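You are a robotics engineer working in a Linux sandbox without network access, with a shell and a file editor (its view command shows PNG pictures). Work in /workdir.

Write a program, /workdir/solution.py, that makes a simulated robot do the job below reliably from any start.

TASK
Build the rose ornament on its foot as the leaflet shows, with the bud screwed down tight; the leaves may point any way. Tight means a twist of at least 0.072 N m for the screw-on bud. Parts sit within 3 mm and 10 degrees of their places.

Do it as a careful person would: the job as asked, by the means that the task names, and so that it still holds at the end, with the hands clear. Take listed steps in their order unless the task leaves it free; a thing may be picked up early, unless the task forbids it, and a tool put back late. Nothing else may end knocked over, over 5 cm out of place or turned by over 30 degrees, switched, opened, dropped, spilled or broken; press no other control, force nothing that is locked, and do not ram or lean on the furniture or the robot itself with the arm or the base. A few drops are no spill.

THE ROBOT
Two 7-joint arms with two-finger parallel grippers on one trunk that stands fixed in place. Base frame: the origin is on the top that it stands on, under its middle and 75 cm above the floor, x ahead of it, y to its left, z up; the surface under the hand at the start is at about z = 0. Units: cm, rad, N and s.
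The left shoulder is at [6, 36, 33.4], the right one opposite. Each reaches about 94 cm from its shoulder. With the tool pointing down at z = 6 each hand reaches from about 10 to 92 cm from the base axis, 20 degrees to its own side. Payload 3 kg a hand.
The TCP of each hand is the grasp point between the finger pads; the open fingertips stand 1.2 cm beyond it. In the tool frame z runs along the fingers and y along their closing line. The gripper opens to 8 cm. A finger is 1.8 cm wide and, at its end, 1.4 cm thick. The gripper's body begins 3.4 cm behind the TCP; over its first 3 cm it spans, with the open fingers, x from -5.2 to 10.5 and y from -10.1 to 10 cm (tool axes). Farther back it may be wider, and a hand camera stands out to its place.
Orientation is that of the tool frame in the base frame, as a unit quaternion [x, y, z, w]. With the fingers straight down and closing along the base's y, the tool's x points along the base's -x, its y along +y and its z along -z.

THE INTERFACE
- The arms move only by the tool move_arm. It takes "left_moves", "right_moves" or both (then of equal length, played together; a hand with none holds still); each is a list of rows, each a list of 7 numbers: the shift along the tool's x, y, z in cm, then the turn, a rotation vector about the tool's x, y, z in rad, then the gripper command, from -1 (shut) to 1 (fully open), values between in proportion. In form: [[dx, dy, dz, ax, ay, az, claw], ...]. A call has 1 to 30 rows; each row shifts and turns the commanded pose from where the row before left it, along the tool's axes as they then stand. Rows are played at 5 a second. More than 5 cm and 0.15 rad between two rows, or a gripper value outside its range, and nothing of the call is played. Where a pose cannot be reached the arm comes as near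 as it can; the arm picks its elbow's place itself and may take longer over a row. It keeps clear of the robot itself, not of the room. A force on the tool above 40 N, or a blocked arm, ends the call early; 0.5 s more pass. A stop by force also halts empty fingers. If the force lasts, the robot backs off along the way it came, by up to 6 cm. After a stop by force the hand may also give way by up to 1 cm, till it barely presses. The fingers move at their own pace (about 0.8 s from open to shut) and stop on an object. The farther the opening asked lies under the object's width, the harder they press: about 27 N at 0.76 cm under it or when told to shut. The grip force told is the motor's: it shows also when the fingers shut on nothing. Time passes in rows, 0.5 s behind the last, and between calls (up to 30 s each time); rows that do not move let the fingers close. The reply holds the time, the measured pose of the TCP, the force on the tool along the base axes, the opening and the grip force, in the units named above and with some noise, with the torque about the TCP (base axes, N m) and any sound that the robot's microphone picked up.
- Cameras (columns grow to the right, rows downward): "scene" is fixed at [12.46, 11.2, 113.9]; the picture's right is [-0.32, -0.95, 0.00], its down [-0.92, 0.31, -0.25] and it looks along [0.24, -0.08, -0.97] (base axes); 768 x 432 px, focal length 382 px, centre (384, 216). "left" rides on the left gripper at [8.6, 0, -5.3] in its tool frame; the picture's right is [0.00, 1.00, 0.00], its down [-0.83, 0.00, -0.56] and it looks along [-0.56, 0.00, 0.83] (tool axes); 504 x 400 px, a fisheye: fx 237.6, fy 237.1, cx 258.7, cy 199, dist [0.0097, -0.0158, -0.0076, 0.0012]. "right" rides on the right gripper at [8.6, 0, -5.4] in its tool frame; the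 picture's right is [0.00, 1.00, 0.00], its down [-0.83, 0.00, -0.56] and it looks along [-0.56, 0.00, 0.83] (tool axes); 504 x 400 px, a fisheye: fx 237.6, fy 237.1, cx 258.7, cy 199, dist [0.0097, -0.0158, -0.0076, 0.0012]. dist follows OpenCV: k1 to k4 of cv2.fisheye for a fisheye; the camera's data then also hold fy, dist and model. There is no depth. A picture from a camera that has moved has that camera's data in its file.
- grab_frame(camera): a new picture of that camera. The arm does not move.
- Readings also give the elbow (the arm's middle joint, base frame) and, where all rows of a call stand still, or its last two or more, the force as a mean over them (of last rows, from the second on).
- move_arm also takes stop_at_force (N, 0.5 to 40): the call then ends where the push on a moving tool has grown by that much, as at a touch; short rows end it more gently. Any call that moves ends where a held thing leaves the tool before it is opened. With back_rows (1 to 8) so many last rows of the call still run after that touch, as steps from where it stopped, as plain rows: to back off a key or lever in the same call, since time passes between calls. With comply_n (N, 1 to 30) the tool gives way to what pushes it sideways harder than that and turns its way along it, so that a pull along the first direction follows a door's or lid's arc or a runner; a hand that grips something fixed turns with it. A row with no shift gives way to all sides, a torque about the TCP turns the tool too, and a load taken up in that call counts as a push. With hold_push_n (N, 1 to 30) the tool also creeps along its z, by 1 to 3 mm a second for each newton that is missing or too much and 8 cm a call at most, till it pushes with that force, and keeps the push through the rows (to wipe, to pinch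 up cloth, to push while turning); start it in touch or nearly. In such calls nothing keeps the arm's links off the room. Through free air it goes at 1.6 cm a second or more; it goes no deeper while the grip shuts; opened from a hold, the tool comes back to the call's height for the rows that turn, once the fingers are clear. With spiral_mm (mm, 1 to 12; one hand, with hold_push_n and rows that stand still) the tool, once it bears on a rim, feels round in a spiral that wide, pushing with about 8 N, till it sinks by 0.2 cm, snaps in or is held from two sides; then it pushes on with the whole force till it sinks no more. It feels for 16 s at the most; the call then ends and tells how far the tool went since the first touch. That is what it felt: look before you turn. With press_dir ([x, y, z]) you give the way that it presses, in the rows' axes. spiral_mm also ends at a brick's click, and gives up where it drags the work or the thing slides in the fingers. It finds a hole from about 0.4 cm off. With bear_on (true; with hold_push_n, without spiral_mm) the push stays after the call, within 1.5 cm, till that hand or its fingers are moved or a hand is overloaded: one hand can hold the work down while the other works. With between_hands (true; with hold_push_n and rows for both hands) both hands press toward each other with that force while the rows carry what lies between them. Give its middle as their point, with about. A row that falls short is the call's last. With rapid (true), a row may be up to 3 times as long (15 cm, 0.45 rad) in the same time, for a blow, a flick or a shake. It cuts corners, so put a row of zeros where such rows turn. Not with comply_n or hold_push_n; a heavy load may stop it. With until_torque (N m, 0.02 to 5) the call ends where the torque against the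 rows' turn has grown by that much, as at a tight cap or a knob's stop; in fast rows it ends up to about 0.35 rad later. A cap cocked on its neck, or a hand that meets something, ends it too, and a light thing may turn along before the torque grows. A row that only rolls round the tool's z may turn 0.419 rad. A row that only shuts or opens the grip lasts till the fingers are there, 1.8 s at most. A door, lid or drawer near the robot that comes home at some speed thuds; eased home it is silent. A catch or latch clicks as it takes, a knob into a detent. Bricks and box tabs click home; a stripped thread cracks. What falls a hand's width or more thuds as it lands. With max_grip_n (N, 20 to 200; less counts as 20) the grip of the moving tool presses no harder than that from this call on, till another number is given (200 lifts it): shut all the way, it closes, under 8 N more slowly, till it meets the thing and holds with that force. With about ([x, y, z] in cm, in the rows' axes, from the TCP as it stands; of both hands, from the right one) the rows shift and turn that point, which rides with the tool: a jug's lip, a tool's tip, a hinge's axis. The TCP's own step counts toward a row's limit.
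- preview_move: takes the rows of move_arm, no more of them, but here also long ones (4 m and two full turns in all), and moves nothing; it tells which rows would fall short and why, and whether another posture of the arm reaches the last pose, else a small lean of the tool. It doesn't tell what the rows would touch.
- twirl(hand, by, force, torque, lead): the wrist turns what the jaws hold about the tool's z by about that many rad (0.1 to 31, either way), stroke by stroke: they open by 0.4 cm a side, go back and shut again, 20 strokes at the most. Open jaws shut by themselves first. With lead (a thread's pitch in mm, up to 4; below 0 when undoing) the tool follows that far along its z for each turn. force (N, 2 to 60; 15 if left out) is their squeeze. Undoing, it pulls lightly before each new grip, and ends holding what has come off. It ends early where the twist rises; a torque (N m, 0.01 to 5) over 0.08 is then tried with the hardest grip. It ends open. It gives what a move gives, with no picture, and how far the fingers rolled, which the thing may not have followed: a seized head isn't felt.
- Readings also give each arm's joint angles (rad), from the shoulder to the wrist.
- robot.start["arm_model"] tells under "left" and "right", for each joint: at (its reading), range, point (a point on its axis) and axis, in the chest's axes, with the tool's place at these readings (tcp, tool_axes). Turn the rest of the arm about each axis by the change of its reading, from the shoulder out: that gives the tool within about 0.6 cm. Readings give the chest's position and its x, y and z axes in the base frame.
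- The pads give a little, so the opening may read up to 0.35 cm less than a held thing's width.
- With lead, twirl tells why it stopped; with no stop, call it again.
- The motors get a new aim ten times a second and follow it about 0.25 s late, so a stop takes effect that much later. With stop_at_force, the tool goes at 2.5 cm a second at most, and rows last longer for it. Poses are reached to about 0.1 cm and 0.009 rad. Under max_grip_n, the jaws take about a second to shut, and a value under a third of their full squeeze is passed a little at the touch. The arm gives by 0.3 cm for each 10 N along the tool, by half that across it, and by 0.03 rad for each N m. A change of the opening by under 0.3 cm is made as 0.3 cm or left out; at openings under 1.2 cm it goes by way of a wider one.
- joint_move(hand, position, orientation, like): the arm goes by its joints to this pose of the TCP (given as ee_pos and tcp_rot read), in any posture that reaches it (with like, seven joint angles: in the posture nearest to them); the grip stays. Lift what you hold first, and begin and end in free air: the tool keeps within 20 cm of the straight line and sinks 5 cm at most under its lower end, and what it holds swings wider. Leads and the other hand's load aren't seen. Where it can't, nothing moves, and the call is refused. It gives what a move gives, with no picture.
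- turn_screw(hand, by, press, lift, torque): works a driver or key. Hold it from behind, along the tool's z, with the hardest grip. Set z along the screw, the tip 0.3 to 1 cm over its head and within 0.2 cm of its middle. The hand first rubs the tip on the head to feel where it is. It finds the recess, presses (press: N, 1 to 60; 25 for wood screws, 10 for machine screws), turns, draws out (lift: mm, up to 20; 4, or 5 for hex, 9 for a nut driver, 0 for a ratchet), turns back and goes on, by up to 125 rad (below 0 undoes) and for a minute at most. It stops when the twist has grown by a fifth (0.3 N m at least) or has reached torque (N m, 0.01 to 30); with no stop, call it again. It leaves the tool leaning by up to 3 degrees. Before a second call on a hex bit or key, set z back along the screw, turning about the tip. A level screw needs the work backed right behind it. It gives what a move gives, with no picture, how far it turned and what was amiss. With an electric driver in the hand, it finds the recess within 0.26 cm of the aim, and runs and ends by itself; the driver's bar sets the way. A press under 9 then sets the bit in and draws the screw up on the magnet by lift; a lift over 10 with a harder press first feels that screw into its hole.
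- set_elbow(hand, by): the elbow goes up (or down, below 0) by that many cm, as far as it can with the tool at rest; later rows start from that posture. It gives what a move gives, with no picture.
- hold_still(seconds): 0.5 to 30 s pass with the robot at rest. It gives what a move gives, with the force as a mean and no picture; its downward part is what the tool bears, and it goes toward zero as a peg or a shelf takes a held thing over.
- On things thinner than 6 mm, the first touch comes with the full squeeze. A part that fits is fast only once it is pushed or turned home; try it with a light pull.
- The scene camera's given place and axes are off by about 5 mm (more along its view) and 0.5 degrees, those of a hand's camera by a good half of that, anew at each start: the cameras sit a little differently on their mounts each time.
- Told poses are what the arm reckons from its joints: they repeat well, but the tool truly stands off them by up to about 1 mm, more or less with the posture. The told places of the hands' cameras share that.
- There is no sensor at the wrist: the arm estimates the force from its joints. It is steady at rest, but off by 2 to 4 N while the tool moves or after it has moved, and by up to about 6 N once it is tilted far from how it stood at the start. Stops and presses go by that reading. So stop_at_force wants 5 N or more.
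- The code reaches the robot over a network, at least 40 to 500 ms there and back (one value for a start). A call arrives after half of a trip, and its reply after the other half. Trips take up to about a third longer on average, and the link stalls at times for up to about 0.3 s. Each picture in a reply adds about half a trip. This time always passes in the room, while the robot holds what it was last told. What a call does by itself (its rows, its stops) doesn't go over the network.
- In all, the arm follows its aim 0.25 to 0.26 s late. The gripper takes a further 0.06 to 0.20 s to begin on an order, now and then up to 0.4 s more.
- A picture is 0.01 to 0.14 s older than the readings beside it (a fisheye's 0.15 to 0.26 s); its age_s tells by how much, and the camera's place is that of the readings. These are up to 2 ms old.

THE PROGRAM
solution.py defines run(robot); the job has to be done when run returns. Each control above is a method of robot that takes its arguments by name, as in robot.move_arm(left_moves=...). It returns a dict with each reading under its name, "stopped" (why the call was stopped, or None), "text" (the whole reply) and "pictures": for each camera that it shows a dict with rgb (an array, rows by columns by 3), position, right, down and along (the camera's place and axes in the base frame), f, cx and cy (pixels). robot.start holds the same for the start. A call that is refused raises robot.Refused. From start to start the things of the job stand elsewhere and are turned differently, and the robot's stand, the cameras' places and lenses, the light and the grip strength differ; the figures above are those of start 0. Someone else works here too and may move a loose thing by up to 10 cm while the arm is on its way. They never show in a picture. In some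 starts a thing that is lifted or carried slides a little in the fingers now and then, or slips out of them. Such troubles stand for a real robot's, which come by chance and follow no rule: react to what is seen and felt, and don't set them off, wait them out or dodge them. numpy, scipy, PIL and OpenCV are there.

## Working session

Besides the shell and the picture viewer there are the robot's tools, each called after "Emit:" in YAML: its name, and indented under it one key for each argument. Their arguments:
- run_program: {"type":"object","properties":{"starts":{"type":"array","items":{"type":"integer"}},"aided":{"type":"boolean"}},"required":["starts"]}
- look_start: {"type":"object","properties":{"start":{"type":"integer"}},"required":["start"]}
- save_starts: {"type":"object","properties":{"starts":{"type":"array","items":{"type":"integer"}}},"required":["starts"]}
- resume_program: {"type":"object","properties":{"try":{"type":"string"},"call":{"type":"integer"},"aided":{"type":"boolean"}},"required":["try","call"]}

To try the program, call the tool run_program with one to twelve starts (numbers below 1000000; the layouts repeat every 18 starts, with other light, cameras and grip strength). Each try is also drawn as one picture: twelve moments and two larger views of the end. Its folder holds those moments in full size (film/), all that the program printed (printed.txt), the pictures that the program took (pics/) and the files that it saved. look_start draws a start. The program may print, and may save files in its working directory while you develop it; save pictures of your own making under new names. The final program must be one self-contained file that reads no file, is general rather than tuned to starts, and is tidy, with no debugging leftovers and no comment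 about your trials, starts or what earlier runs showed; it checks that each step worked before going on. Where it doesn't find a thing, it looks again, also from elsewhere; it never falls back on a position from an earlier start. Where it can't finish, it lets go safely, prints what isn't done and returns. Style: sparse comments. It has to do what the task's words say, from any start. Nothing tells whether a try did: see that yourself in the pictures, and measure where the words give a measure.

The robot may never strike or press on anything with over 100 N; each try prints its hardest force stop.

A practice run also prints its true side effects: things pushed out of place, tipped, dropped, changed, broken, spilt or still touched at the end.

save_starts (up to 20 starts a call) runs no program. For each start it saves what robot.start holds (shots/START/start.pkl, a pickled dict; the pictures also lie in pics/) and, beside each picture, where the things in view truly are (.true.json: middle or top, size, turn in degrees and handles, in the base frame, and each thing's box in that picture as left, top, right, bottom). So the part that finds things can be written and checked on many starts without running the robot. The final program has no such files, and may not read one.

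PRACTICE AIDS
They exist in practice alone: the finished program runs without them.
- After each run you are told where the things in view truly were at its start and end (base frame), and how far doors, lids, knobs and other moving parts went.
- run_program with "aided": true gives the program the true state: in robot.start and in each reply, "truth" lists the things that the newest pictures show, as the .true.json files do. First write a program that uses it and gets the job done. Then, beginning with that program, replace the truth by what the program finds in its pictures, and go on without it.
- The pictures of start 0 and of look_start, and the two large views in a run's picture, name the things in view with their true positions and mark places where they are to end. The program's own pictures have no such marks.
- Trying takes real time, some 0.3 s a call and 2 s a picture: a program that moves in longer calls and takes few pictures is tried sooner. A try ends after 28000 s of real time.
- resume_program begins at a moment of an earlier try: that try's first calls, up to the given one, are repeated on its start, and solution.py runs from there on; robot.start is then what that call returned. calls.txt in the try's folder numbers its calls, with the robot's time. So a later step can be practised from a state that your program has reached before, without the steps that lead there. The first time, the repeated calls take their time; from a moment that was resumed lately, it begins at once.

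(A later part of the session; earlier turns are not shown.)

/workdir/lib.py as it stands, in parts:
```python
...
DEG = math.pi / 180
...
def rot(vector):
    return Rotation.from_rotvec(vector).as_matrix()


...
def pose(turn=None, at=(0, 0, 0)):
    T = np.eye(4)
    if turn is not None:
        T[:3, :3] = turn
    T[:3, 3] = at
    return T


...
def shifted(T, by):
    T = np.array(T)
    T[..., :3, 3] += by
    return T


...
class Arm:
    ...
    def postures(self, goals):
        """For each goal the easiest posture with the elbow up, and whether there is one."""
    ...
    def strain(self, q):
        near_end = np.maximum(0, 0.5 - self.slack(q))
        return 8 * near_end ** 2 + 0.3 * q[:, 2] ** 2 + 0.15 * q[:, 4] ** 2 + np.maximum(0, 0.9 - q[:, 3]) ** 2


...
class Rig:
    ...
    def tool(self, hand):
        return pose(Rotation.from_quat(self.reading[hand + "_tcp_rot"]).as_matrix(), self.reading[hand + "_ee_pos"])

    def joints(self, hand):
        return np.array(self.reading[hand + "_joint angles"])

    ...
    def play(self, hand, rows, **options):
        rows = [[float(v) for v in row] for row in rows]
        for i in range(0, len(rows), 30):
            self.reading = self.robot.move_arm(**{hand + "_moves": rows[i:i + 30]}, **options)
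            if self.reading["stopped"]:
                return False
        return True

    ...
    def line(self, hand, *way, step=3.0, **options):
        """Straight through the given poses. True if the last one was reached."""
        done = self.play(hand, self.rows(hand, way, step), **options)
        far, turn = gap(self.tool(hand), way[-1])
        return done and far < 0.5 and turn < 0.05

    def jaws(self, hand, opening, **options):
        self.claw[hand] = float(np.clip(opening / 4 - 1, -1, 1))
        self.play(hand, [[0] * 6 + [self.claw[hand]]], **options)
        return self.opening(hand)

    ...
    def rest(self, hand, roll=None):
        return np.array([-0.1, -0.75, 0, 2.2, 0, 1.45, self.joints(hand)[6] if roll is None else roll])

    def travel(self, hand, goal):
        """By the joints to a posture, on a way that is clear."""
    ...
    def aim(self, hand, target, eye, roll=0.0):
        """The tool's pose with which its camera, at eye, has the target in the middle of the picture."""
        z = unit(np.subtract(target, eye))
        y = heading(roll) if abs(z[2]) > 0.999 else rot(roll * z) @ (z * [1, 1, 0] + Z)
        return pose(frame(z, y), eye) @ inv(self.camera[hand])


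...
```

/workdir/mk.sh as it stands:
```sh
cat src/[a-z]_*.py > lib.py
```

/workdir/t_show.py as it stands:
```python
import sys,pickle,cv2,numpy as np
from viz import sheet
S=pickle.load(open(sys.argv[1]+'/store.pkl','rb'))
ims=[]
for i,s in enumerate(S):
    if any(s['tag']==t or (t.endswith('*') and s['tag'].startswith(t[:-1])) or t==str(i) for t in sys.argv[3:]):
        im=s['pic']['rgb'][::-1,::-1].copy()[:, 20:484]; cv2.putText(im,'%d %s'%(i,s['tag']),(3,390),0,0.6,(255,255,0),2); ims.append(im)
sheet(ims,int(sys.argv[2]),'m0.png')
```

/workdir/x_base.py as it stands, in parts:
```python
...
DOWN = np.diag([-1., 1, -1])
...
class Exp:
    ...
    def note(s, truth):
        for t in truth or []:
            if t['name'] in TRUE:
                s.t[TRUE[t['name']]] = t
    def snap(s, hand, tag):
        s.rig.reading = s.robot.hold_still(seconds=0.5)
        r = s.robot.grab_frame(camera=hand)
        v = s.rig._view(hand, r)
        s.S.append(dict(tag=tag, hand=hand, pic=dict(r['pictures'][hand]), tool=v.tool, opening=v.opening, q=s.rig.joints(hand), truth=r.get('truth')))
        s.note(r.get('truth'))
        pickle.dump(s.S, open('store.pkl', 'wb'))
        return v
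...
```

View /workdir/start0/pics/000_scene.png

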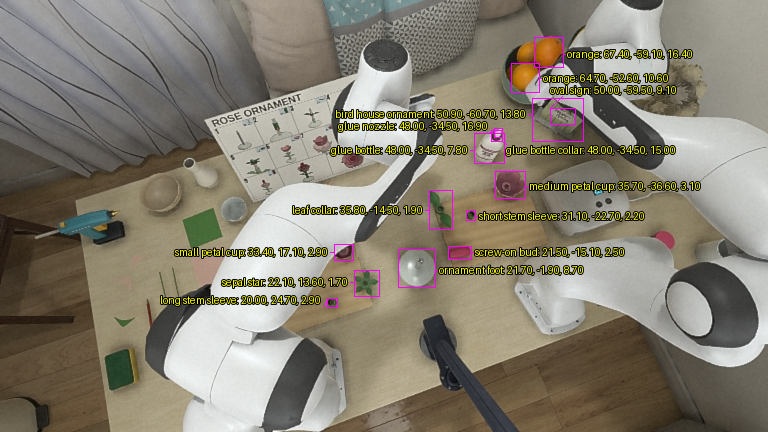

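```bash
cd /workdir; cut -c1-220 runs/014_start0/log.txt; cut -c1-400 runs/013_start0/log.txt | head -30; tail -5 runs/012_start0/calls.txt
```

```text
twirl q7 -2.946 Mz 0.04 F [0.2, -1.7, -1.7] bud -9.0 [16.3, 22.5] foot 69.0 [21.7, -1.9, 8.7] w 4.72 ['fingers rolled: 3.299', 'strokes: 2']
grip q7 -2.948 Mz 0.04 F [0.5, -1.4, -1.6] bud -9.0 [16.3, 22.5] foot 69.0 [21.7, -1.9, 8.7] w 2.99 []
turn q7 -3.093 Mz -0.02 F [-0.3, -1.3, -1.0] bud -17.0 [16.3, 22.5] foot 69.0 [21.7, -1.9, 8.7] w 2.99 []
turn q7 -3.236 Mz 0.04 F [0.4, -2.0, -0.4] bud -26.0 [16.3, 22.5] foot 69.0 [21.7, -1.9, 8.7] w 2.99 []
turn q7 -3.384 Mz 0.03 F [0.9, -0.6, -0.2] bud -34.0 [16.3, 22.5] foot 69.0 [21.6, -1.9, 8.7] w 2.99 []
turn q7 -3.531 Mz 0.05 F [-0.2, -1.8, -1.2] bud -43.0 [16.3, 22.5] foot 69.0 [21.6, -1.9, 8.7] w 2.99 []
turn q7 -3.590 Mz -0.03 F [1.9, -1.2, -0.4] bud -47.0 [16.3, 22.5] foot 69.0 [21.6, -1.9, 8.7] w 2.99 []
turn q7 -3.644 Mz 0.05 F [2.5, -1.6, -0.6] bud -50.0 [16.3, 22.5] foot 69.0 [21.6, -1.9, 8.7] w 2.99 []
turn q7 -3.644 Mz 0.07 F [0.9, -0.7, -2.0] bud -53.0 [16.3, 22.5] foot 69.0 [21.6, -1.9, 8.7] w 2.99 []
turn q7 -3.644 Mz 0.11 F [0.4, -1.9, -0.6] bud -57.0 [16.3, 22.5] foot 69.0 [21.6, -1.9, 8.7] w 2.99 []
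turn q7 -3.644 Mz 0.12 F [0.8, -2.1, -1.7] bud -60.0 [16.3, 22.5] foot 69.0 [21.6, -1.9, 8.7] w 2.99 []
turn q7 -3.637 Mz 0.09 F [0.5, -1.8, -1.2] bud -64.0 [16.3, 22.5] foot 69.0 [21.6, -1.9, 8.7] w 2.99 []
turn q7 -3.643 Mz 0.01 F [1.2, -1.4, -0.8] bud -67.0 [16.3, 22.5] foot 69.0 [21.6, -1.9, 8.7] w 2.99 []
turn q7 -3.639 Mz 0.01 F [2.0, -1.5, -0.1] bud -70.0 [16.3, 22.5] foot 68.0 [21.5, -2.0, 8.8] w 2.99 []
turn q7 -3.648 Mz 0.03 F [1.7, -2.9, -1.1] bud -74.0 [16.3, 22.5] foot 67.0 [21.5, -2.0, 8.7] w 2.99 []
turn q7 -3.644 Mz 0.1 F [2.0, -1.6, -0.5] bud -77.0 [16.3, 22.5] foot 67.0 [21.5, -2.0, 8.7] w 2.99 []
turn q7 -3.643 Mz 0.09 F [1.1, -2.5, -1.6] bud -81.0 [16.3, 22.5] foot 66.0 [21.4, -2.0, 8.8] w 2.99 []
turn q7 -3.648 Mz 0.1 F [-3.3, -1.8, -0.2] bud -84.0 [16.3, 22.5] foot 65.0 [21.4, -2.0, 8.8] w 2.99 []
turn q7 -3.648 Mz 0.08 F [-2.6, -3.1, -1.0] bud -88.0 [16.3, 22.5] foot 65.0 [21.4, -2.0, 8.8] w 2.99 []
turn q7 -3.643 Mz 0.01 F [-1.1, 1.8, -1.3] bud -91.0 [16.3, 22.5] foot 62.0 [21.4, -1.8, 8.7] w 2.99 []
turn q7 -3.643 Mz 0.0 F [1.8, 0.7, -0.2] bud -94.0 [16.3, 22.5] foot 59.0 [21.6, -1.9, 8.8] w 2.99 []
turn q7 -3.639 Mz 0.03 F [-1.2, -2.8, 0.4] bud -98.0 [16.3, 22.5] foot 56.0 [21.4, -1.9, 8.7] w 2.99 []
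turn q7 -3.644 Mz -0.01 F [-2.2, 0.5, -0.9] bud -101.0 [16.3, 22.5] foot 53.0 [21.4, -1.8, 8.8] w 2.99 []
turn q7 -3.644 Mz 0.06 F [1.1, -1.9, -0.5] bud -105.0 [16.3, 22.5] foot 50.0 [21.5, -1.9, 8.8] w 2.99 []
turn q7 -3.643 Mz 0.01 F [1.8, -1.7, -1.2] bud -105.0 [16.3, 22.5] foot 50.0 [21.5, -1.9, 8.8] w 2.99 []
turn q7 -3.639 Mz 0.01 F [2.5, -0.9, -1.1] bud -105.0 [16.3, 22.6] foot 50.0 [21.4, -1.9, 8.8] w 2.99 []
turn q7 -3.643 Mz 0.04 F [2.2, -0.9, -1.3] bud -105.0 [16.3, 22.6] foot 49.0 [21.4, -2.0, 8.8] w 2.99 []
turn q7 -3.644 Mz 0.11 F [3.5, -2.1, -1.9] bud -105.0 [16.3, 22.6] foot 49.0 [21.3, -2.0, 8.8] w 2.99 []
back q7 -3.609 Mz 0.1 F [4.1, -1.0, -1.1] bud -103.0 [16.3, 22.6] foot 51.0 [21.3, -1.9, 8.8] w 2.99 []
back q7 -3.576 Mz 0.03 F [1.3, 2.5, -0.2] bud -101.0 [16.3, 22.6] foot 53.0 [21.2, -1.8, 8.8] w 2.99 []
back q7 -3.538 Mz 0.04 F [0.4, 1.8, -0.6] bud -98.0 [16.3, 22.6] foot 56.0 [21.1, -1.7, 8.8] w 2.99 []
back q7 -3.503 Mz 0.01 F [0.1, 2.3, 0.5] bud -96.0 [16.3, 22.6] foot 56.0 [21.1, -1.7, 8.8] w 2.99 []
back q7 -3.468 Mz 0.07 F [-0.7, 1.5, -1.2] bud -94.0 [16.3, 22.6] foot 56.0 [21.1, -1.7, 8.8] w 2.99 []
back q7 -3.440 Mz 0.05 F [0.1, 0.4, -0.8] bud -92.0 [16.3, 22.6] foot 56.0 [21.1, -1.7, 8.8] w 2.99 []
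back q7 -3.403 Mz -0.06 F [-1.4, 2.2, 0.3] bud -89.0 [16.3, 22.6] foot 58.0 [21.0, -1.7, 8.8] w 2.99 []
back q7 -3.368 Mz -0.05 F [-0.9, 2.1, -0.6] bud -87.0 [16.3, 22.6] foot 59.0 [21.0, -1.7, 8.8] w 2.99 []
back q7 -3.332 Mz 0.02 F [-2.0, 2.1, -1.5] bud -85.0 [16.3, 22.6] foot 59.0 [20.9, -1.7, 8.8] w 2.99 []
back q7 -3.292 Mz -0.02 F [-2.6, 1.9, -1.7] bud -82.0 [16.3, 22.6] foot 59.0 [21.0, -1.7, 8.8] w 2.99 []
back q7 -3.253 Mz 0.04 F [-2.1, 1.4, 0.2] bud -80.0 [16.3, 22.6] foot 59.0 [21.0, -1.7, 8.8] w 2.99 []
back q7 -3.217 Mz 0.05 F [-1.3, 0.7, 0.5] bud -78.0 [16.3, 22.6] foot 59.0 [21.0, -1.7, 8.8] w 2.99 []
back q7 -3.178 Mz 0.1 F [-1.0, 2.1, 0.4] bud -75.0 [16.3, 22.6] foot 60.0 [21.0, -1.8, 8.8] w 2.99 []
back q7 -3.136 Mz 0.08 F [-1.1, 1.2, 0.4] bud -73.0 [16.3, 22.6] foot 60.0 [21.0, -1.8, 8.8] w 2.99 []
['clock: 580.2', 'fingers rolled: 4.485', 'strokes: 4', 'stopped: the twist at the wrist rose to the torque asked for'] ['stopped', 'text', 'clock', 'fingers rolled', 'strokes', 'truth', 'pictures']
  raw [21.56 -1.92 20.44] F [-2.3, -0.8, -1.4] M [0.12, -0.41, 0.07] w 4.72 0.1 the twist at the wrist rose to the torque asked for [None, None, None, None] t 580.2 None
  twirl [21.56 -1.92 20.44] F [-2.3, -0.7, -1.3] M [0.13, -0.41, 0.08] w 4.72 0.2 None [[21.6, -1.9, 19.4], -90.0, 0, [16.3, 22.5]] t 581.4 None
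  foot [21.56 -1.92 20.44] F [-2.3, -0.7, -1.3] M [0.13, -0.41, 0.08] w 4.72 0.2 None [[21.6, -1.9, 8.7], 68.0, 0, [0.0, 17.5]] t 581.4 None
['clock: 594.2', 'fingers rolled: 0.0', 'strokes: 2', 'stopped: the twist at the wrist rose to the torque asked for'] ['stopped', 'text', 'clock', 'fingers rolled', 'strokes', 'truth', 'pictures']
  raw [21.56 -1.92 20.43] F [-0.3, -0.3, 0.2] M [0.04, -0.15, -0.03] w 4.72 0.1 the twist at the wrist rose to the torque asked for [None, None, None, None] t 594.2 None
  twirl [21.56 -1.92 20.43] F [-0.3, -0.3, 0.1] M [0.03, -0.12, -0.03] w 4.72 0.1 None [[21.6, -1.9, 19.4], -92.0, 0, [16.3, 22.5]] t 595.3 None
  foot [21.56 -1.92 20.43] F [-0.3, -0.3, 0.1] M [0.03, -0.12, -0.03] w 4.72 0.1 None [[21.6, -1.9, 8.7], 69.0, 0, [0.0, 17.5]] t 595.3 None
['clock: 607.8', 'fingers rolled: 0.0', 'strokes: 2', 'stopped: the twist at the wrist rose to the torque asked for'] ['stopped', 'text', 'clock', 'fingers rolled', 'strokes', 'truth', 'pictures']
  raw [21.52 -1.93 20.43] F [-1.1, 1.3, -0.2] M [-0.13, -0.17, -0.06] w 4.72 0.1 the twist at the wrist rose to the torque asked for [None, None, None, None] t 607.8 None
  twirl [21.52 -1.93 20.43] F [-1.1, 1.3, -0.2] M [-0.11, -0.18, -0.07] w 4.72 0.1 None [[21.5, -1.9, 19.4], -93.0, 0, [16.3, 22.5]] t 609.0 None
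  foot [21.52 -1.93 20.43] F [-1.1, 1.3, -0.2] M [-0.11, -0.18, -0.07] w 4.72 0.1 None [[21.5, -1.9, 8.7], 69.0, 0, [0.0, 17.5]] t 609.0 None
['clock: 621.7', 'fingers rolled: 0.0', 'strokes: 2', 'stopped: the twist at the wrist rose to the torque asked for'] ['stopped', 'text', 'clock', 'fingers rolled', 'strokes', 'truth', 'pictures']
  raw [21.51 -1.92 20.42] F [0.9, -1.5, -0.8] M [0.17, -0.03, 0.07] w 4.72 0.2 the twist at the wrist rose to the torque asked for [None, None, None, None] t 621.7 None
  twirl [21.51 -1.92 20.42] F [0.9, -1.5, -0.7] M [0.2, -0.03, 0.07] w 4.72 0.0 None [[21.5, -1.9, 19.4], -93.0, 0, [16.3, 22.5]] t 622.9 None
  foot [21.51 -1.92 20.42] F [0.9, -1.5, -0.7] M [0.2, -0.03, 0.07] w 4.72 0.0 None [[21.5, -1.9, 8.7], 70.0, 0, [0.0, 17.5]] t 622.9 None
['clock: 635.5', 'fingers rolled: 0.017', 'strokes: 2', 'stopped: the twist at the wrist rose to the torque asked for'] ['stopped', 'text', 'clock', 'fingers rolled', 'strokes', 'truth', 'pictures']
  raw [21.47 -1.93 20.41] F [-0.4, 0.2, -1.2] M [0.01, -0.11, 0.07] w 4.72 0.1 the twist at the wrist rose to the torque asked for [None, None, None, None] t 635.5 None
  twirl [21.47 -1.93 20.42] F [-0.3, 0.1, -1.2] M [0.0, -0.12, 0.06] w 4.72 0.1 None [[21.5, -1.9, 19.4], -96.0, 0, [16.3, 22.5]] t 636.6 None
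  foot [21.47 -1.93 20.42] F [-0.3, 0.1, -1.2] M [0.0, -0.12, 0.06] w 4.72 0.1 None [[21.5, -1.9, 8.7], 71.0, 0, [0.0, 17.5]] t 636.6 None
305 513.7 s hold_still
306 513.8 s grab_frame
307 542.1 s twirl
308 543.2 s hold_still
309 543.3 s grab_frame
```

```bash
cd /workdir; cat > x_screw.py <<'E'
def run(robot):
    e = Exp(robot); rig = e.rig; hand = 'left'
    T = rig.tool(hand); T[:3, 3] = [21.7, -1.9, 21.4]
    rig.line(hand, T)
    def state(tag):
        r = robot.grab_frame(camera=hand); e.note(r.get('truth'))
        g = rig.reading
        print(tag, 'q7 %.3f' % rig.joints(hand)[6], 'z', g['left_ee_pos'][2], 'M', g['left_moment'], 'F', g['left_wrist_force'], 'rel', (e.t['bud']['yaw'] - e.t['foot']['yaw']) % -360, e.t['bud']['foot_top_z'][0], 'foot', e.t['foot']['yaw'], e.t['foot']['centre'], [l for l in g['text'].split('\n') if not l.startswith(('left', 'right', 'chest', 'clock'))])
    rig.reading = robot.twirl(hand=hand, by=3.3, force=15, torque=0.1, lead=1.4)
    state('twirl')
    rig.claw[hand] = 0.2
    n = int((1.0 - rig.joints(hand)[6]) / 0.3)
    rig.play(hand, [[0, 0, 0, 0, 0, -0.3, 0.2]] * n)
    state('wound')
    rig.jaws(hand, 0, max_grip_n=50)
    state('grip')
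    rig.play(hand, [[0] * 6 + [-1]] * 10, hold_push_n=15)
    state('push')
    for k in range(44):
        a = 0.15 if k < 4 else 0.07
        rig.play(hand, [[0, 0, 0, 0, 0, a, -1]] + [[0] * 6 + [-1]] * 5, hold_push_n=15)
        state('turn')
E
./mk.sh; cat lib.py x_base.py x_screw.py > solution.py
```

```text
bash: ./mk.sh: Permission denied
```

Emit:
resume_program:
  try: "012_start0"
  call: 309
  aided: true

```text
start 0: the program ran to its end; ended at 659 s after 98 calls; force stops 0; side effects: rose bud is still touched; picture: runs/015_start0/film.png
truly, at the start (base frame, cm): ornament foot middle [21.7, -1.9, 8.7], turned 71.0 degrees; long stem sleeve middle [20.0, 24.7, 2.9], turned -90.0 degrees; leaf collar middle [35.8, -14.5, 1.9], turned 8.0 degrees; short stem sleeve middle [31.1, -22.7, 2.2], turned -177.0 degrees; sepal star middle [22.1, 13.6, 1.7], turned -12.0 degrees; large petal cup middle [35.8, 38.7, 3.2], turned -127.0 degrees; medium petal cup middle [35.7, -36.6, 3.1], turned -112.0 degrees; small petal cup middle [33.4, 17.1, 2.9], turned -123.0 degrees; screw-on bud middle [21.5, -15.1, 2.5], turned 1.0 degrees; glue nozzle middle [48.0, -34.5, 16.9], turned to 120.0 degrees (shut 0.0, open 120.0); glue bottle collar middle [48.0, -34.5, 15.0], turned -128.0 degrees; bird house ornament middle [50.9, -60.7, 13.8], turned -144.0 degrees; glue bottle middle [48.0, -34.5, 7.8], turned -128.0 degrees; oval sign middle [50.0, -59.5, 9.1], turned -144.0 degrees; orange middle [64.7, -52.6, 10.6], turned -41.0 degrees; orange middle [67.4, -59.1, 16.4], turned -90.0 degrees
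truly, at the end (base frame, cm): ornament foot middle [21.5, -1.9, 8.7], turned 61.0 degrees; long stem sleeve middle [21.5, -2.0, 4.8], turned -136.0 degrees; leaf collar middle [21.5, -1.9, 7.8], turned -68.0 degrees; large petal cup middle [21.3, -2.1, 15.0], turned 129.0 degrees; medium petal cup middle [21.3, -1.9, 16.1], turned -86.0 degrees; small petal cup middle [21.6, -1.9, 17.1], turned -159.0 degrees; screw-on bud middle [21.5, -1.9, 19.4], turned -137.0 degrees; narrow three-petal cone middle [42.9, 1.4, 2.7], its own corners [[40.3, 4.3, 0.2], [41.7, -2.4, 0.2], [45.4, -1.4, 0.2], [46.0, 4.1, 0.1]], 67% lying open; wide three-petal cone middle [43.2, 9.7, 1.8], its own corners [[39.7, 13.0, 1.6], [40.5, 5.7, 0.9], [42.3, 5.7, 3.0], [45.8, 10.3, 0.3]], 49% lying open; parts board middle [26.8, -27.7, 0.5], turned -93.0 degrees; wide two-petal cone middle [49.6, -3.6, 1.1], its own corners [[46.6, -2.8, 2.3], [48.6, -6.3, 0.1], [49.7, -7.0, 1.5], [51.4, -2.1, 0.4]], 47% lying open; parts board middle [26.1, 28.6, 0.5], turned -90.0 degrees; one-petal cone middle [54.1, -10.0, 0.6], its own corners [[52.4, -8.9, 1.3], [52.3, -11.1, 1.1], [55.7, -10.3, 0.2], [55.7, -9.9, 0.2]], 84% lying open; paper bud middle [52.0, -16.9, 0.4], its own corners [[50.4, -15.8, 0.5], [50.2, -17.2, 0.5], [53.5, -17.5, 0.2], [53.6, -17.1, 0.2]], 100% lying open; flattened three-petal cone middle [50.9, 18.6, 1.2], its own corners [[50.1, 20.8, 0.1], [47.4, 15.8, 0.0], [56.0, 14.2, 0.5], [50.5, 20.8, 0.3]], 62% lying open; narrow two-petal cone middle [57.2, -6.8, 0.7], its own corners [[54.7, -7.4, 1.5], [54.6, -7.5, 0.9], [57.1, -9.5, 1.1], [58.5, -5.5, 0.4]], 100% lying open
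truly, parts that move: glue nozzle turns from 0 (shut) to 120 (open) degrees: 120 at the start, 120 to 120 on the way, 120 at the end
```

```bash
cd /workdir; cut -c1-220 runs/015_start0/log.txt
```

```text
twirl q7 -2.946 z 21.36 M [0.0, -0.1, 0.04] F [0.2, -1.7, -1.7] rel -78.0 16.3 foot 69.0 [21.7, -1.9, 8.7] ['fingers rolled: 3.299', 'strokes: 2']
wound q7 0.799 z 21.34 M [0.14, -0.02, 0.02] F [0.5, -0.8, -1.7] rel -78.0 16.3 foot 69.0 [21.7, -1.9, 8.7] []
grip q7 0.794 z 21.34 M [0.11, -0.11, 0.0] F [-0.5, -1.9, -1.9] rel -78.0 16.3 foot 69.0 [21.7, -1.9, 8.7] []
push q7 0.799 z 21.3 M [0.17, 0.0, 0.02] F [-3.6, 1.1, 13.4] rel -78.0 16.3 foot 69.0 [21.7, -1.9, 8.7] []
turn q7 0.658 z 21.3 M [0.04, 0.01, 0.01] F [-5.0, 1.7, 14.6] rel -86.0 16.3 foot 69.0 [21.7, -1.9, 8.7] []
turn q7 0.518 z 21.29 M [0.04, -0.08, -0.02] F [-2.0, 0.2, 14.9] rel -96.0 16.3 foot 70.0 [21.7, -1.9, 8.7] []
turn q7 0.377 z 21.29 M [0.11, -0.05, -0.07] F [0.0, 2.5, 14.6] rel -104.0 16.3 foot 70.0 [21.7, -1.9, 8.7] []
turn q7 0.229 z 21.28 M [-0.03, -0.18, -0.08] F [-3.2, 5.8, 16.2] rel -113.0 16.3 foot 70.0 [21.7, -1.9, 8.7] []
turn q7 0.161 z 21.28 M [0.12, -0.27, -0.06] F [-1.8, 2.3, 14.0] rel -117.0 16.3 foot 70.0 [21.7, -1.9, 8.7] []
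turn q7 0.096 z 21.28 M [0.13, -0.33, -0.03] F [-2.7, 3.3, 16.0] rel -121.0 16.3 foot 70.0 [21.7, -1.9, 8.7] []
turn q7 0.026 z 21.28 M [0.05, -0.04, -0.01] F [-1.6, 4.5, 16.0] rel -124.0 16.3 foot 69.0 [21.7, -1.9, 8.7] []
turn q7 -0.037 z 21.28 M [0.13, -0.03, -0.05] F [-0.8, 5.1, 15.7] rel -128.0 16.3 foot 69.0 [21.7, -1.9, 8.7] []
turn q7 -0.108 z 21.29 M [0.12, 0.0, -0.04] F [-1.6, 3.9, 15.4] rel -132.0 16.3 foot 69.0 [21.7, -1.9, 8.7] []
turn q7 -0.173 z 21.29 M [0.0, -0.05, 0.0] F [-2.0, 4.3, 13.4] rel -136.0 16.3 foot 69.0 [21.7, -2.0, 8.7] []
turn q7 -0.244 z 21.29 M [0.06, -0.14, -0.01] F [-1.8, 4.2, 14.6] rel -140.0 16.3 foot 69.0 [21.7, -2.0, 8.7] []
turn q7 -0.309 z 21.28 M [0.16, -0.02, -0.08] F [-1.1, 4.6, 15.6] rel -144.0 16.3 foot 69.0 [21.7, -2.0, 8.7] []
turn q7 -0.377 z 21.28 M [0.18, -0.05, 0.02] F [-2.3, 3.5, 15.3] rel -148.0 16.3 foot 69.0 [21.7, -2.0, 8.7] []
turn q7 -0.443 z 21.28 M [-0.07, -0.11, -0.03] F [-2.1, 5.7, 15.1] rel -152.0 16.3 foot 69.0 [21.7, -2.0, 8.7] []
turn q7 -0.515 z 21.27 M [-0.06, -0.16, -0.01] F [0.7, 5.0, 15.4] rel -156.0 16.3 foot 69.0 [21.7, -2.0, 8.7] []
turn q7 -0.578 z 21.27 M [0.09, -0.11, 0.06] F [0.1, 3.1, 15.5] rel -160.0 16.3 foot 69.0 [21.7, -2.0, 8.7] []
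turn q7 -0.641 z 21.27 M [-0.1, -0.02, 0.07] F [0.8, 3.6, 13.8] rel -163.0 16.3 foot 69.0 [21.7, -2.0, 8.7] []
turn q7 -0.709 z 21.26 M [0.2, -0.08, 0.11] F [-0.3, 3.2, 15.8] rel -167.0 16.3 foot 69.0 [21.7, -2.0, 8.7] []
turn q7 -0.771 z 21.26 M [0.06, 0.05, 0.11] F [0.8, 0.2, 14.5] rel -171.0 16.3 foot 69.0 [21.7, -2.0, 8.7] []
turn q7 -0.840 z 21.25 M [0.06, -0.11, 0.15] F [-1.1, 0.0, 14.1] rel -175.0 16.3 foot 69.0 [21.7, -2.0, 8.7] []
turn q7 -0.906 z 21.24 M [-0.19, -0.12, 0.25] F [0.0, 2.3, 14.4] rel -178.0 16.3 foot 69.0 [21.7, -2.0, 8.7] []
turn q7 -0.976 z 21.19 M [-0.01, 0.01, 0.22] F [0.5, -0.2, 15.4] rel -180.0 16.3 foot 69.0 [21.7, -2.0, 8.7] []
turn q7 -1.040 z 21.15 M [0.02, -0.06, 0.29] F [0.5, 2.2, 14.9] rel -181.0 16.3 foot 69.0 [21.7, -2.0, 8.7] []
turn q7 -1.110 z 21.1 M [0.01, 0.24, 0.21] F [0.7, -0.9, 14.9] rel -181.0 16.3 foot 69.0 [21.7, -2.0, 8.7] []
turn q7 -1.178 z 21.07 M [-0.11, 0.13, 0.21] F [1.1, 0.3, 14.5] rel -182.0 16.3 foot 69.0 [21.7, -2.0, 8.7] []
turn q7 -1.248 z 21.05 M [0.0, -0.05, 0.32] F [0.8, -1.4, 15.1] rel -185.0 16.3 foot 69.0 [21.7, -2.0, 8.7] []
turn q7 -1.307 z 21.05 M [-0.19, -0.14, 0.43] F [-0.5, 0.1, 14.7] rel -188.0 16.3 foot 69.0 [21.7, -2.0, 8.7] []
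turn q7 -1.372 z 21.03 M [0.03, -0.17, 0.48] F [-0.6, -0.9, 15.0] rel -190.0 16.3 foot 68.0 [21.7, -2.0, 8.7] []
turn q7 -1.438 z 21.02 M [-0.08, -0.08, 0.39] F [0.5, 0.3, 15.6] rel -191.0 16.3 foot 66.0 [21.6, -2.0, 8.7] []
turn q7 -1.499 z 21.01 M [0.15, 0.1, 0.59] F [1.8, -1.5, 13.6] rel -194.0 16.3 foot 66.0 [21.6, -2.0, 8.7] []
turn q7 -1.569 z 20.97 M [0.1, -0.1, 0.5] F [0.3, -1.8, 12.9] rel -195.0 16.3 foot 66.0 [21.6, -2.0, 8.7] []
turn q7 -1.642 z 20.94 M [0.1, -0.06, 0.47] F [-0.2, -0.8, 14.9] rel -195.0 16.3 foot 66.0 [21.6, -2.0, 8.7] []
turn q7 -1.714 z 20.89 M [-0.26, -0.1, 0.25] F [0.2, 0.9, 13.8] rel -195.0 16.3 foot 65.0 [21.6, -2.0, 8.7] []
turn q7 -1.780 z 20.84 M [0.09, -0.1, 0.29] F [-1.1, -3.6, 14.3] rel -195.0 16.3 foot 65.0 [21.6, -2.0, 8.7] []
turn q7 -1.847 z 20.8 M [0.02, -0.03, 0.39] F [-0.9, -2.9, 14.9] rel -195.0 16.3 foot 65.0 [21.6, -2.0, 8.7] []
turn q7 -1.911 z 20.75 M [0.1, -0.14, 0.17] F [0.2, -0.3, 15.4] rel -195.0 16.3 foot 65.0 [21.6, -2.0, 8.7] []
turn q7 -1.986 z 20.7 M [0.18, -0.1, 0.33] F [0.3, -1.0, 16.6] rel -196.0 16.3 foot 65.0 [21.5, -2.0, 8.7] []
turn q7 -2.053 z 20.67 M [0.12, 0.0, 0.43] F [-2.8, 1.5, 16.7] rel -196.0 16.3 foot 63.0 [21.5, -1.9, 8.7] []
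turn q7 -2.112 z 20.65 M [0.24, -0.06, 0.47] F [-0.4, 0.3, 16.8] rel -197.0 16.3 foot 62.0 [21.5, -1.9, 8.7] []
turn q7 -2.182 z 20.61 M [0.08, -0.08, 0.35] F [1.1, -0.3, 14.0] rel -197.0 16.3 foot 62.0 [21.5, -1.9, 8.7] []
turn q7 -2.246 z 20.58 M [0.14, -0.03, 0.41] F [0.3, -1.3, 13.0] rel -198.0 16.3 foot 62.0 [21.5, -1.9, 8.7] []
turn q7 -2.316 z 20.54 M [0.28, -0.04, 0.35] F [0.4, -2.3, 13.3] rel -197.0 16.3 foot 61.0 [21.5, -1.9, 8.7] []
turn q7 -2.393 z 20.5 M [0.23, -0.1, 0.3] F [0.2, -0.2, 14.9] rel -197.0 16.3 foot 61.0 [21.5, -1.9, 8.7] []
turn q7 -2.459 z 20.47 M [0.36, -0.15, 0.28] F [-0.7, -4.9, 14.1] rel -198.0 16.3 foot 61.0 [21.5, -1.9, 8.7] []
```

```bash
cd /workdir; chmod +x mk.sh; cut -c1-260 runs/011_start0/log.txt | tail -22; python t_show.py runs/011_start0 3 'pre bud' 'held bud' 'over bud' 'down bud' 'done bud' 'over small cup'
```

```text
  held [35.59 15.52 14.97] F [0.8, 0.0, -2.6] M [0.02, -0.09, -0.12] w 0.47 16.5 None [[33.3, 17.0, 12.9], -121.0, 1, [10.8, 15.0]] t 289.0 None
  in hand [33.17 17.   10.84] [-0.02 -0.01  1.  ] [-0.08  0.05  0.02] [-0.29  0.55 -1.85] 0.8370821835418446
  place 2 0.0009180243088204654 [ 1.15 -0.07 -0.    2.4   0.05  1.03 -1.46]
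  over [23.37 -4.27 23.09] F [1.4, -0.8, -1.9] M [0.21, 0.07, 0.06] w 0.43 15.9 None [[21.9, -2.0, 21.0], -146.0, 1, [18.9, 23.1]] t 293.6 None
  down raw 16.6 [23.35 -4.25 20.71] F [-0.2, 0.2, -1.0] M [0.05, -0.2, 0.13] w 0.43 16.1 None [None, None, None, None] t 295.6 None
  down 16.6 [23.35 -4.25 20.73] F [-0.2, 0.3, -0.9] M [0.07, -0.21, 0.13] w 0.43 16.0 None [[21.9, -2.0, 18.7], -146.0, 1, [16.6, 20.8]] t 296.7 None
  down raw 15.1 [23.35 -4.24 19.18] F [-0.3, -0.9, 0.9] M [0.14, -0.14, 0.26] w 0.47 16.5 None [None, None, None, None] t 298.3 None
  down 15.1 [23.35 -4.24 19.19] F [-0.6, -0.4, 0.7] M [0.15, -0.15, 0.24] w 0.47 16.0 None [[21.8, -1.9, 17.2], -146.0, 1, [15.1, 19.3]] t 299.4 None
  open [23.34 -4.24 19.18] F [0.6, -0.4, -0.4] M [0.1, -0.08, 0.27] w 1.48 0.1 None [[21.8, -1.9, 17.1], -146.0, 0, [15.1, 19.1]] t 301.7 None
  done [23.7  -4.69 29.1 ] F [1.5, -1.4, -3.0] M [0.05, 0.09, -0.06] w 1.48 0.1 None [[21.8, -1.9, 17.1], -146.0, 0, [15.1, 19.1]] t 304.6 None
  foot [23.7  -4.69 29.1 ] F [1.5, -1.4, -3.0] M [0.05, 0.09, -0.06] w 1.48 0.1 None [[21.7, -1.9, 8.7], 70.0, 0, [0.0, 17.5]] t 304.6 None
right [inf inf inf inf]
left [  1.05 100.41   0.48 100.06]
fit [ 21.93 -12.03   2.38] [-0.15 -0.99  0.04] 0.8696301356679593 [-0. -0.  1.]
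  held [ 21.43 -16.1   17.52] F [-0.1, -0.2, -2.1] M [0.07, -0.06, -0.09] w 3.02 16.3 None [[21.6, -15.0, 17.2], -5.0, 89, [15.2, 19.3]] t 326.2 None
  in hand [ 0.17  0.02 -0.12] [-1.04  3.43  1.92] 0.7175125688487447
[  4.29    inf    inf   3.95   1.54 100.85 100.6  100.42 100.3  100.2  100.13 100.07 100.03 100.     0.     0.03   0.08   0.14   0.21   0.31   0.45   0.63   0.89   1.78] [1.12 0.67 0.   1.6  0.12 2.38 0.13]
  over [21.65 -1.88 24.81] F [3.9, -2.6, -2.7] M [0.43, -0.51, -0.03] w 3.02 16.4 None [[21.6, -1.7, 23.7], -73.0, 4, [20.5, 27.0]] t 336.4 None
  down raw [21.62 -1.85 21.48] F [2.3, -3.1, -0.2] M [0.11, -0.47, -0.22] w 3.02 16.0 stopped in row 5 (left hand): the force on the tool changed by as much as was asked; the commanded pose now lies on the row's line, as far along as the tool got [None, None, 
  down [21.63 -1.8  21.51] F [3.4, -3.5, 1.4] M [0.0, -0.63, -0.18] w 3.02 16.1 None [[21.5, -1.6, 20.4], -73.0, 5, [17.1, 23.7]] t 340.0 None
  open [21.65 -1.84 21.46] F [3.7, -3.4, 1.1] M [0.04, -0.58, -0.12] w 5.04 0.0 None [[21.7, -1.9, 20.1], -74.0, 0, [17.0, 23.2]] t 342.5 None
  done [24.68 -6.89 21.82] F [2.5, -1.0, -3.6] M [0.3, -0.46, 0.0] w 5.04 0.1 None [[21.7, -1.9, 20.1], -74.0, 0, [17.0, 23.2]] t 348.5 None
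```

View /workdir/m0.png

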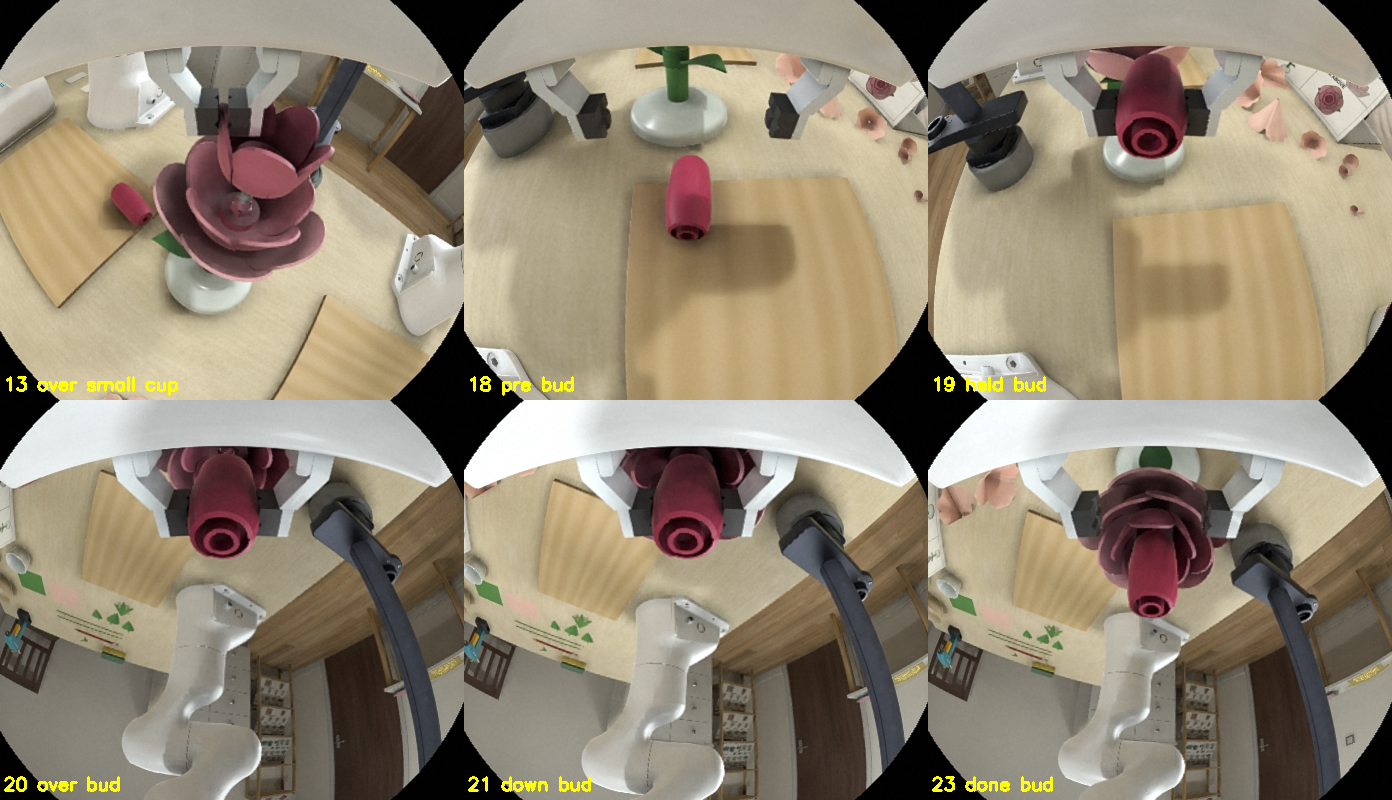

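```bash
cd /workdir; cat > x_hand.py <<'E'
def run(robot):
    e = Exp(robot); rig = e.rig; hand = 'left'
    rig.line(hand, shifted(rig.tool(hand), [3, -3, 10]))
    rig.travel(hand, rig.rest(hand))
    rig.jaws(hand, 3)
    arm = rig.arms[hand]
    for axis, angles in ((Y, (0, -20, -30, -45, -60, 45, 60, 70, 80)), (X, (30, 45))):
        for a in angles:
            best = None
            for yaw in (90, -90):
                R = rot(yaw * DEG * Z) @ DOWN @ rot(a * DEG * axis)
                lean = R[:, 2] * [1, 1, 0]
                if abs(R[0, 2]) > 0.1:
                    R = rot(90 * DEG * Z) @ R; lean = R[:, 2] * [1, 1, 0]
                T = pose(R, np.array([30, 30, 11]) + 6 * lean)
                q, ok = arm.postures([T])
                if ok[0] and (best is None or arm.strain(q)[0] < best[0]):
                    best = arm.strain(q)[0], q[0], T
            if best is None:
                print(axis, a, 'no'); continue
            try:
                rig.travel(hand, best[1])
            except Trouble as t:
                print(axis, a, t); continue
            rig.line(hand, shifted(best[2], -10 * Z), step=0.3, stop_at_force=6)
            T = rig.tool(hand)
            print(axis, a, 'support %.2f' % (T[2, 3] - 0.9), 'dir', -T[2, :3], T[:3, 3], rig.reading['left_wrist_force'], rig.reading['left_moment'], bool(rig.reading['stopped']))
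            rig.line(hand, shifted(T, 15 * Z))
E
./mk.sh; cat lib.py x_base.py x_hand.py > solution.py
```

```text
(no output)
```

Emit:
resume_program:
  try: "011_start0"
  call: 286

```text
start 0: the program ran to its end; ended at 431 s after 29 calls; force stops 0; side effects: none; picture: runs/016_start0/film.png
truly, at the start (base frame, cm): ornament foot middle [21.7, -1.9, 8.7], turned 71.0 degrees; long stem sleeve middle [20.0, 24.7, 2.9], turned -90.0 degrees; leaf collar middle [35.8, -14.5, 1.9], turned 8.0 degrees; short stem sleeve middle [31.1, -22.7, 2.2], turned -177.0 degrees; sepal star middle [22.1, 13.6, 1.7], turned -12.0 degrees; large petal cup middle [35.8, 38.7, 3.2], turned -127.0 degrees; medium petal cup middle [35.7, -36.6, 3.1], turned -112.0 degrees; small petal cup middle [33.4, 17.1, 2.9], turned -123.0 degrees; screw-on bud middle [21.5, -15.1, 2.5], turned 1.0 degrees; glue nozzle middle [48.0, -34.5, 16.9], turned to 120.0 degrees (shut 0.0, open 120.0); glue bottle collar middle [48.0, -34.5, 15.0], turned -128.0 degrees; bird house ornament middle [50.9, -60.7, 13.8], turned -144.0 degrees; glue bottle middle [48.0, -34.5, 7.8], turned -128.0 degrees; oval sign middle [50.0, -59.5, 9.1], turned -144.0 degrees; orange middle [64.7, -52.6, 10.6], turned -41.0 degrees; orange middle [67.4, -59.1, 16.4], turned -90.0 degrees
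truly, at the end (base frame, cm): ornament foot middle [21.7, -1.9, 8.7], turned 70.0 degrees; leaf collar middle [21.7, -1.8, 7.8], turned -57.0 degrees; large petal cup middle [21.6, -2.0, 14.9], turned 142.0 degrees; medium petal cup middle [21.6, -2.0, 16.1], turned -74.0 degrees; small petal cup middle [21.8, -1.9, 17.1], turned -146.0 degrees; screw-on bud middle [21.7, -1.9, 20.1], turned -74.0 degrees; parts board middle [26.1, 28.6, 0.5], turned -90.0 degrees; paper calyx middle [23.8, 50.1, 1.7], its own corners [[21.7, 52.2, 0.0], [21.2, 48.7, 0.0], [24.4, 47.2, 0.0], [25.2, 52.8, 0.0]], 100% lying open; large paper leaf middle [25.7, 58.5, 0.3], its own corners [[23.4, 59.2, 0.9], [24.4, 55.2, 0.3], [27.9, 57.6, 0.8], [26.5, 62.7, 0.1]], 100% lying open; paper square middle [42.0, 56.0, 0.1], its own corners [[36.7, 60.6, 0.0], [37.4, 50.7, 0.1], [47.3, 51.4, 0.0], [46.6, 61.3, 0.1]], 100% lying open; small paper leaf middle [30.8, 59.5, 0.2], its own corners [[29.9, 62.6, 0.1], [29.2, 58.6, 0.7], [31.6, 56.4, 0.0], [32.5, 60.2, 0.7]], 100% lying open; flattened three-petal cone middle [50.9, 18.6, 1.2], its own corners [[50.1, 20.8, 0.1], [47.4, 15.8, 0.0], [56.0, 14.2, 0.5], [50.5, 20.8, 0.3]], 62% lying open; wide three-petal cone middle [43.2, 9.7, 1.8], its own corners [[39.7, 13.0, 1.6], [40.5, 5.7, 0.9], [42.3, 5.7, 3.0], [45.8, 10.3, 0.3]], 49% lying open; glue dish middle [56.0, 44.5, 1.8], turned -90.0 degrees; medium paper leaf middle [20.5, 60.0, 0.2], its own corners [[19.7, 63.7, 0.1], [18.5, 59.1, 0.8], [21.7, 57.2, 0.3], [22.5, 60.7, 0.8]], 100% lying open; paper square middle [54.5, 56.0, 0.0], its own corners [[49.2, 60.6, 0.0], [49.9, 50.7, 0.0], [59.8, 51.4, 0.0], [59.1, 61.3, 0.0]], 100% lying open
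truly, parts that move: glue nozzle turns from 0 (shut) to 120 (open) degrees: 120 at the start, 120 to 120 on the way, 120 at the end
```

```bash
cd /workdir; cut -c1-220 runs/016_start0/log.txt
```

```text
[0. 1. 0.] 0 no
[0. 1. 0.] -20 no
[0. 1. 0.] -30 no
[0. 1. 0.] -45 support 3.24 dir [0.71 0.   0.71] [30.04 34.25  4.14] [1.6, -1.0, 0.6] [0.03, -0.28, 0.05] True
[0. 1. 0.] -60 support 6.01 dir [0.86 0.   0.51] [29.96 35.28  6.91] [2.9, -0.9, 0.7] [0.06, -0.24, 0.2] True
[0. 1. 0.] 45 support 1.50 dir [-0.71  0.    0.71] [30.   34.28  2.4 ] [3.5, -1.7, 1.5] [0.13, -0.18, 0.29] True
[0. 1. 0.] 60 support 2.24 dir [-0.86  0.    0.5 ] [29.99 35.31  3.14] [4.0, -0.5, 1.1] [0.05, -0.23, 0.35] True
[0. 1. 0.] 70 support 3.31 dir [-0.94  0.    0.35] [30.01 35.61  4.21] [2.8, -1.1, 1.5] [-0.02, -0.3, 0.1] True
[0. 1. 0.] 80 support 4.35 dir [-0.98 -0.    0.18] [30.01 35.84  5.25] [4.8, -2.4, 0.9] [0.14, -0.37, 0.55] True
[1. 0. 0.] 30 no
[1. 0. 0.] 45 support 4.17 dir [-0.    0.7   0.71] [29.98 34.29  5.07] [2.6, -2.7, 0.6] [0.21, -0.2, 0.21] True
```

```bash
cd /workdir; cat > x_hand.py <<'E'
def run(robot):
    e = Exp(robot); rig = e.rig
    rig.travel('right', rig.rest('right')); rig.travel('left', rig.rest('left'))
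    rig.jaws('left', 3)
    C = np.array([38, 12, 30.])
    def go(hand, T):
        q, ok = rig.arms[hand].postures([T]); print(ok, q)
        rig.travel(hand, q[0])
    go('right', rig.aim('right', C + 7 * Z, C + [0, -26, 8]) @ pose(rot(0 * Z)))
    for a in (0, 45, 90, 180):
        try:
            go('left', pose(rot(a * DEG * Z) @ DOWN, C))
            e.snap('right', 'side')
        except Trouble as t:
            print(t)
E
cat lib.py x_base.py x_hand.py > solution.py; ls runs/016_start0/film | head -20
```

```text
00_348s.png
01_348s.png
02_371s.png
03_371s.png
04_371s.png
05_392s.png
06_392s.png
07_414s.png
08_414s.png
09_414s.png
10_431s.png
11_431s.png
```

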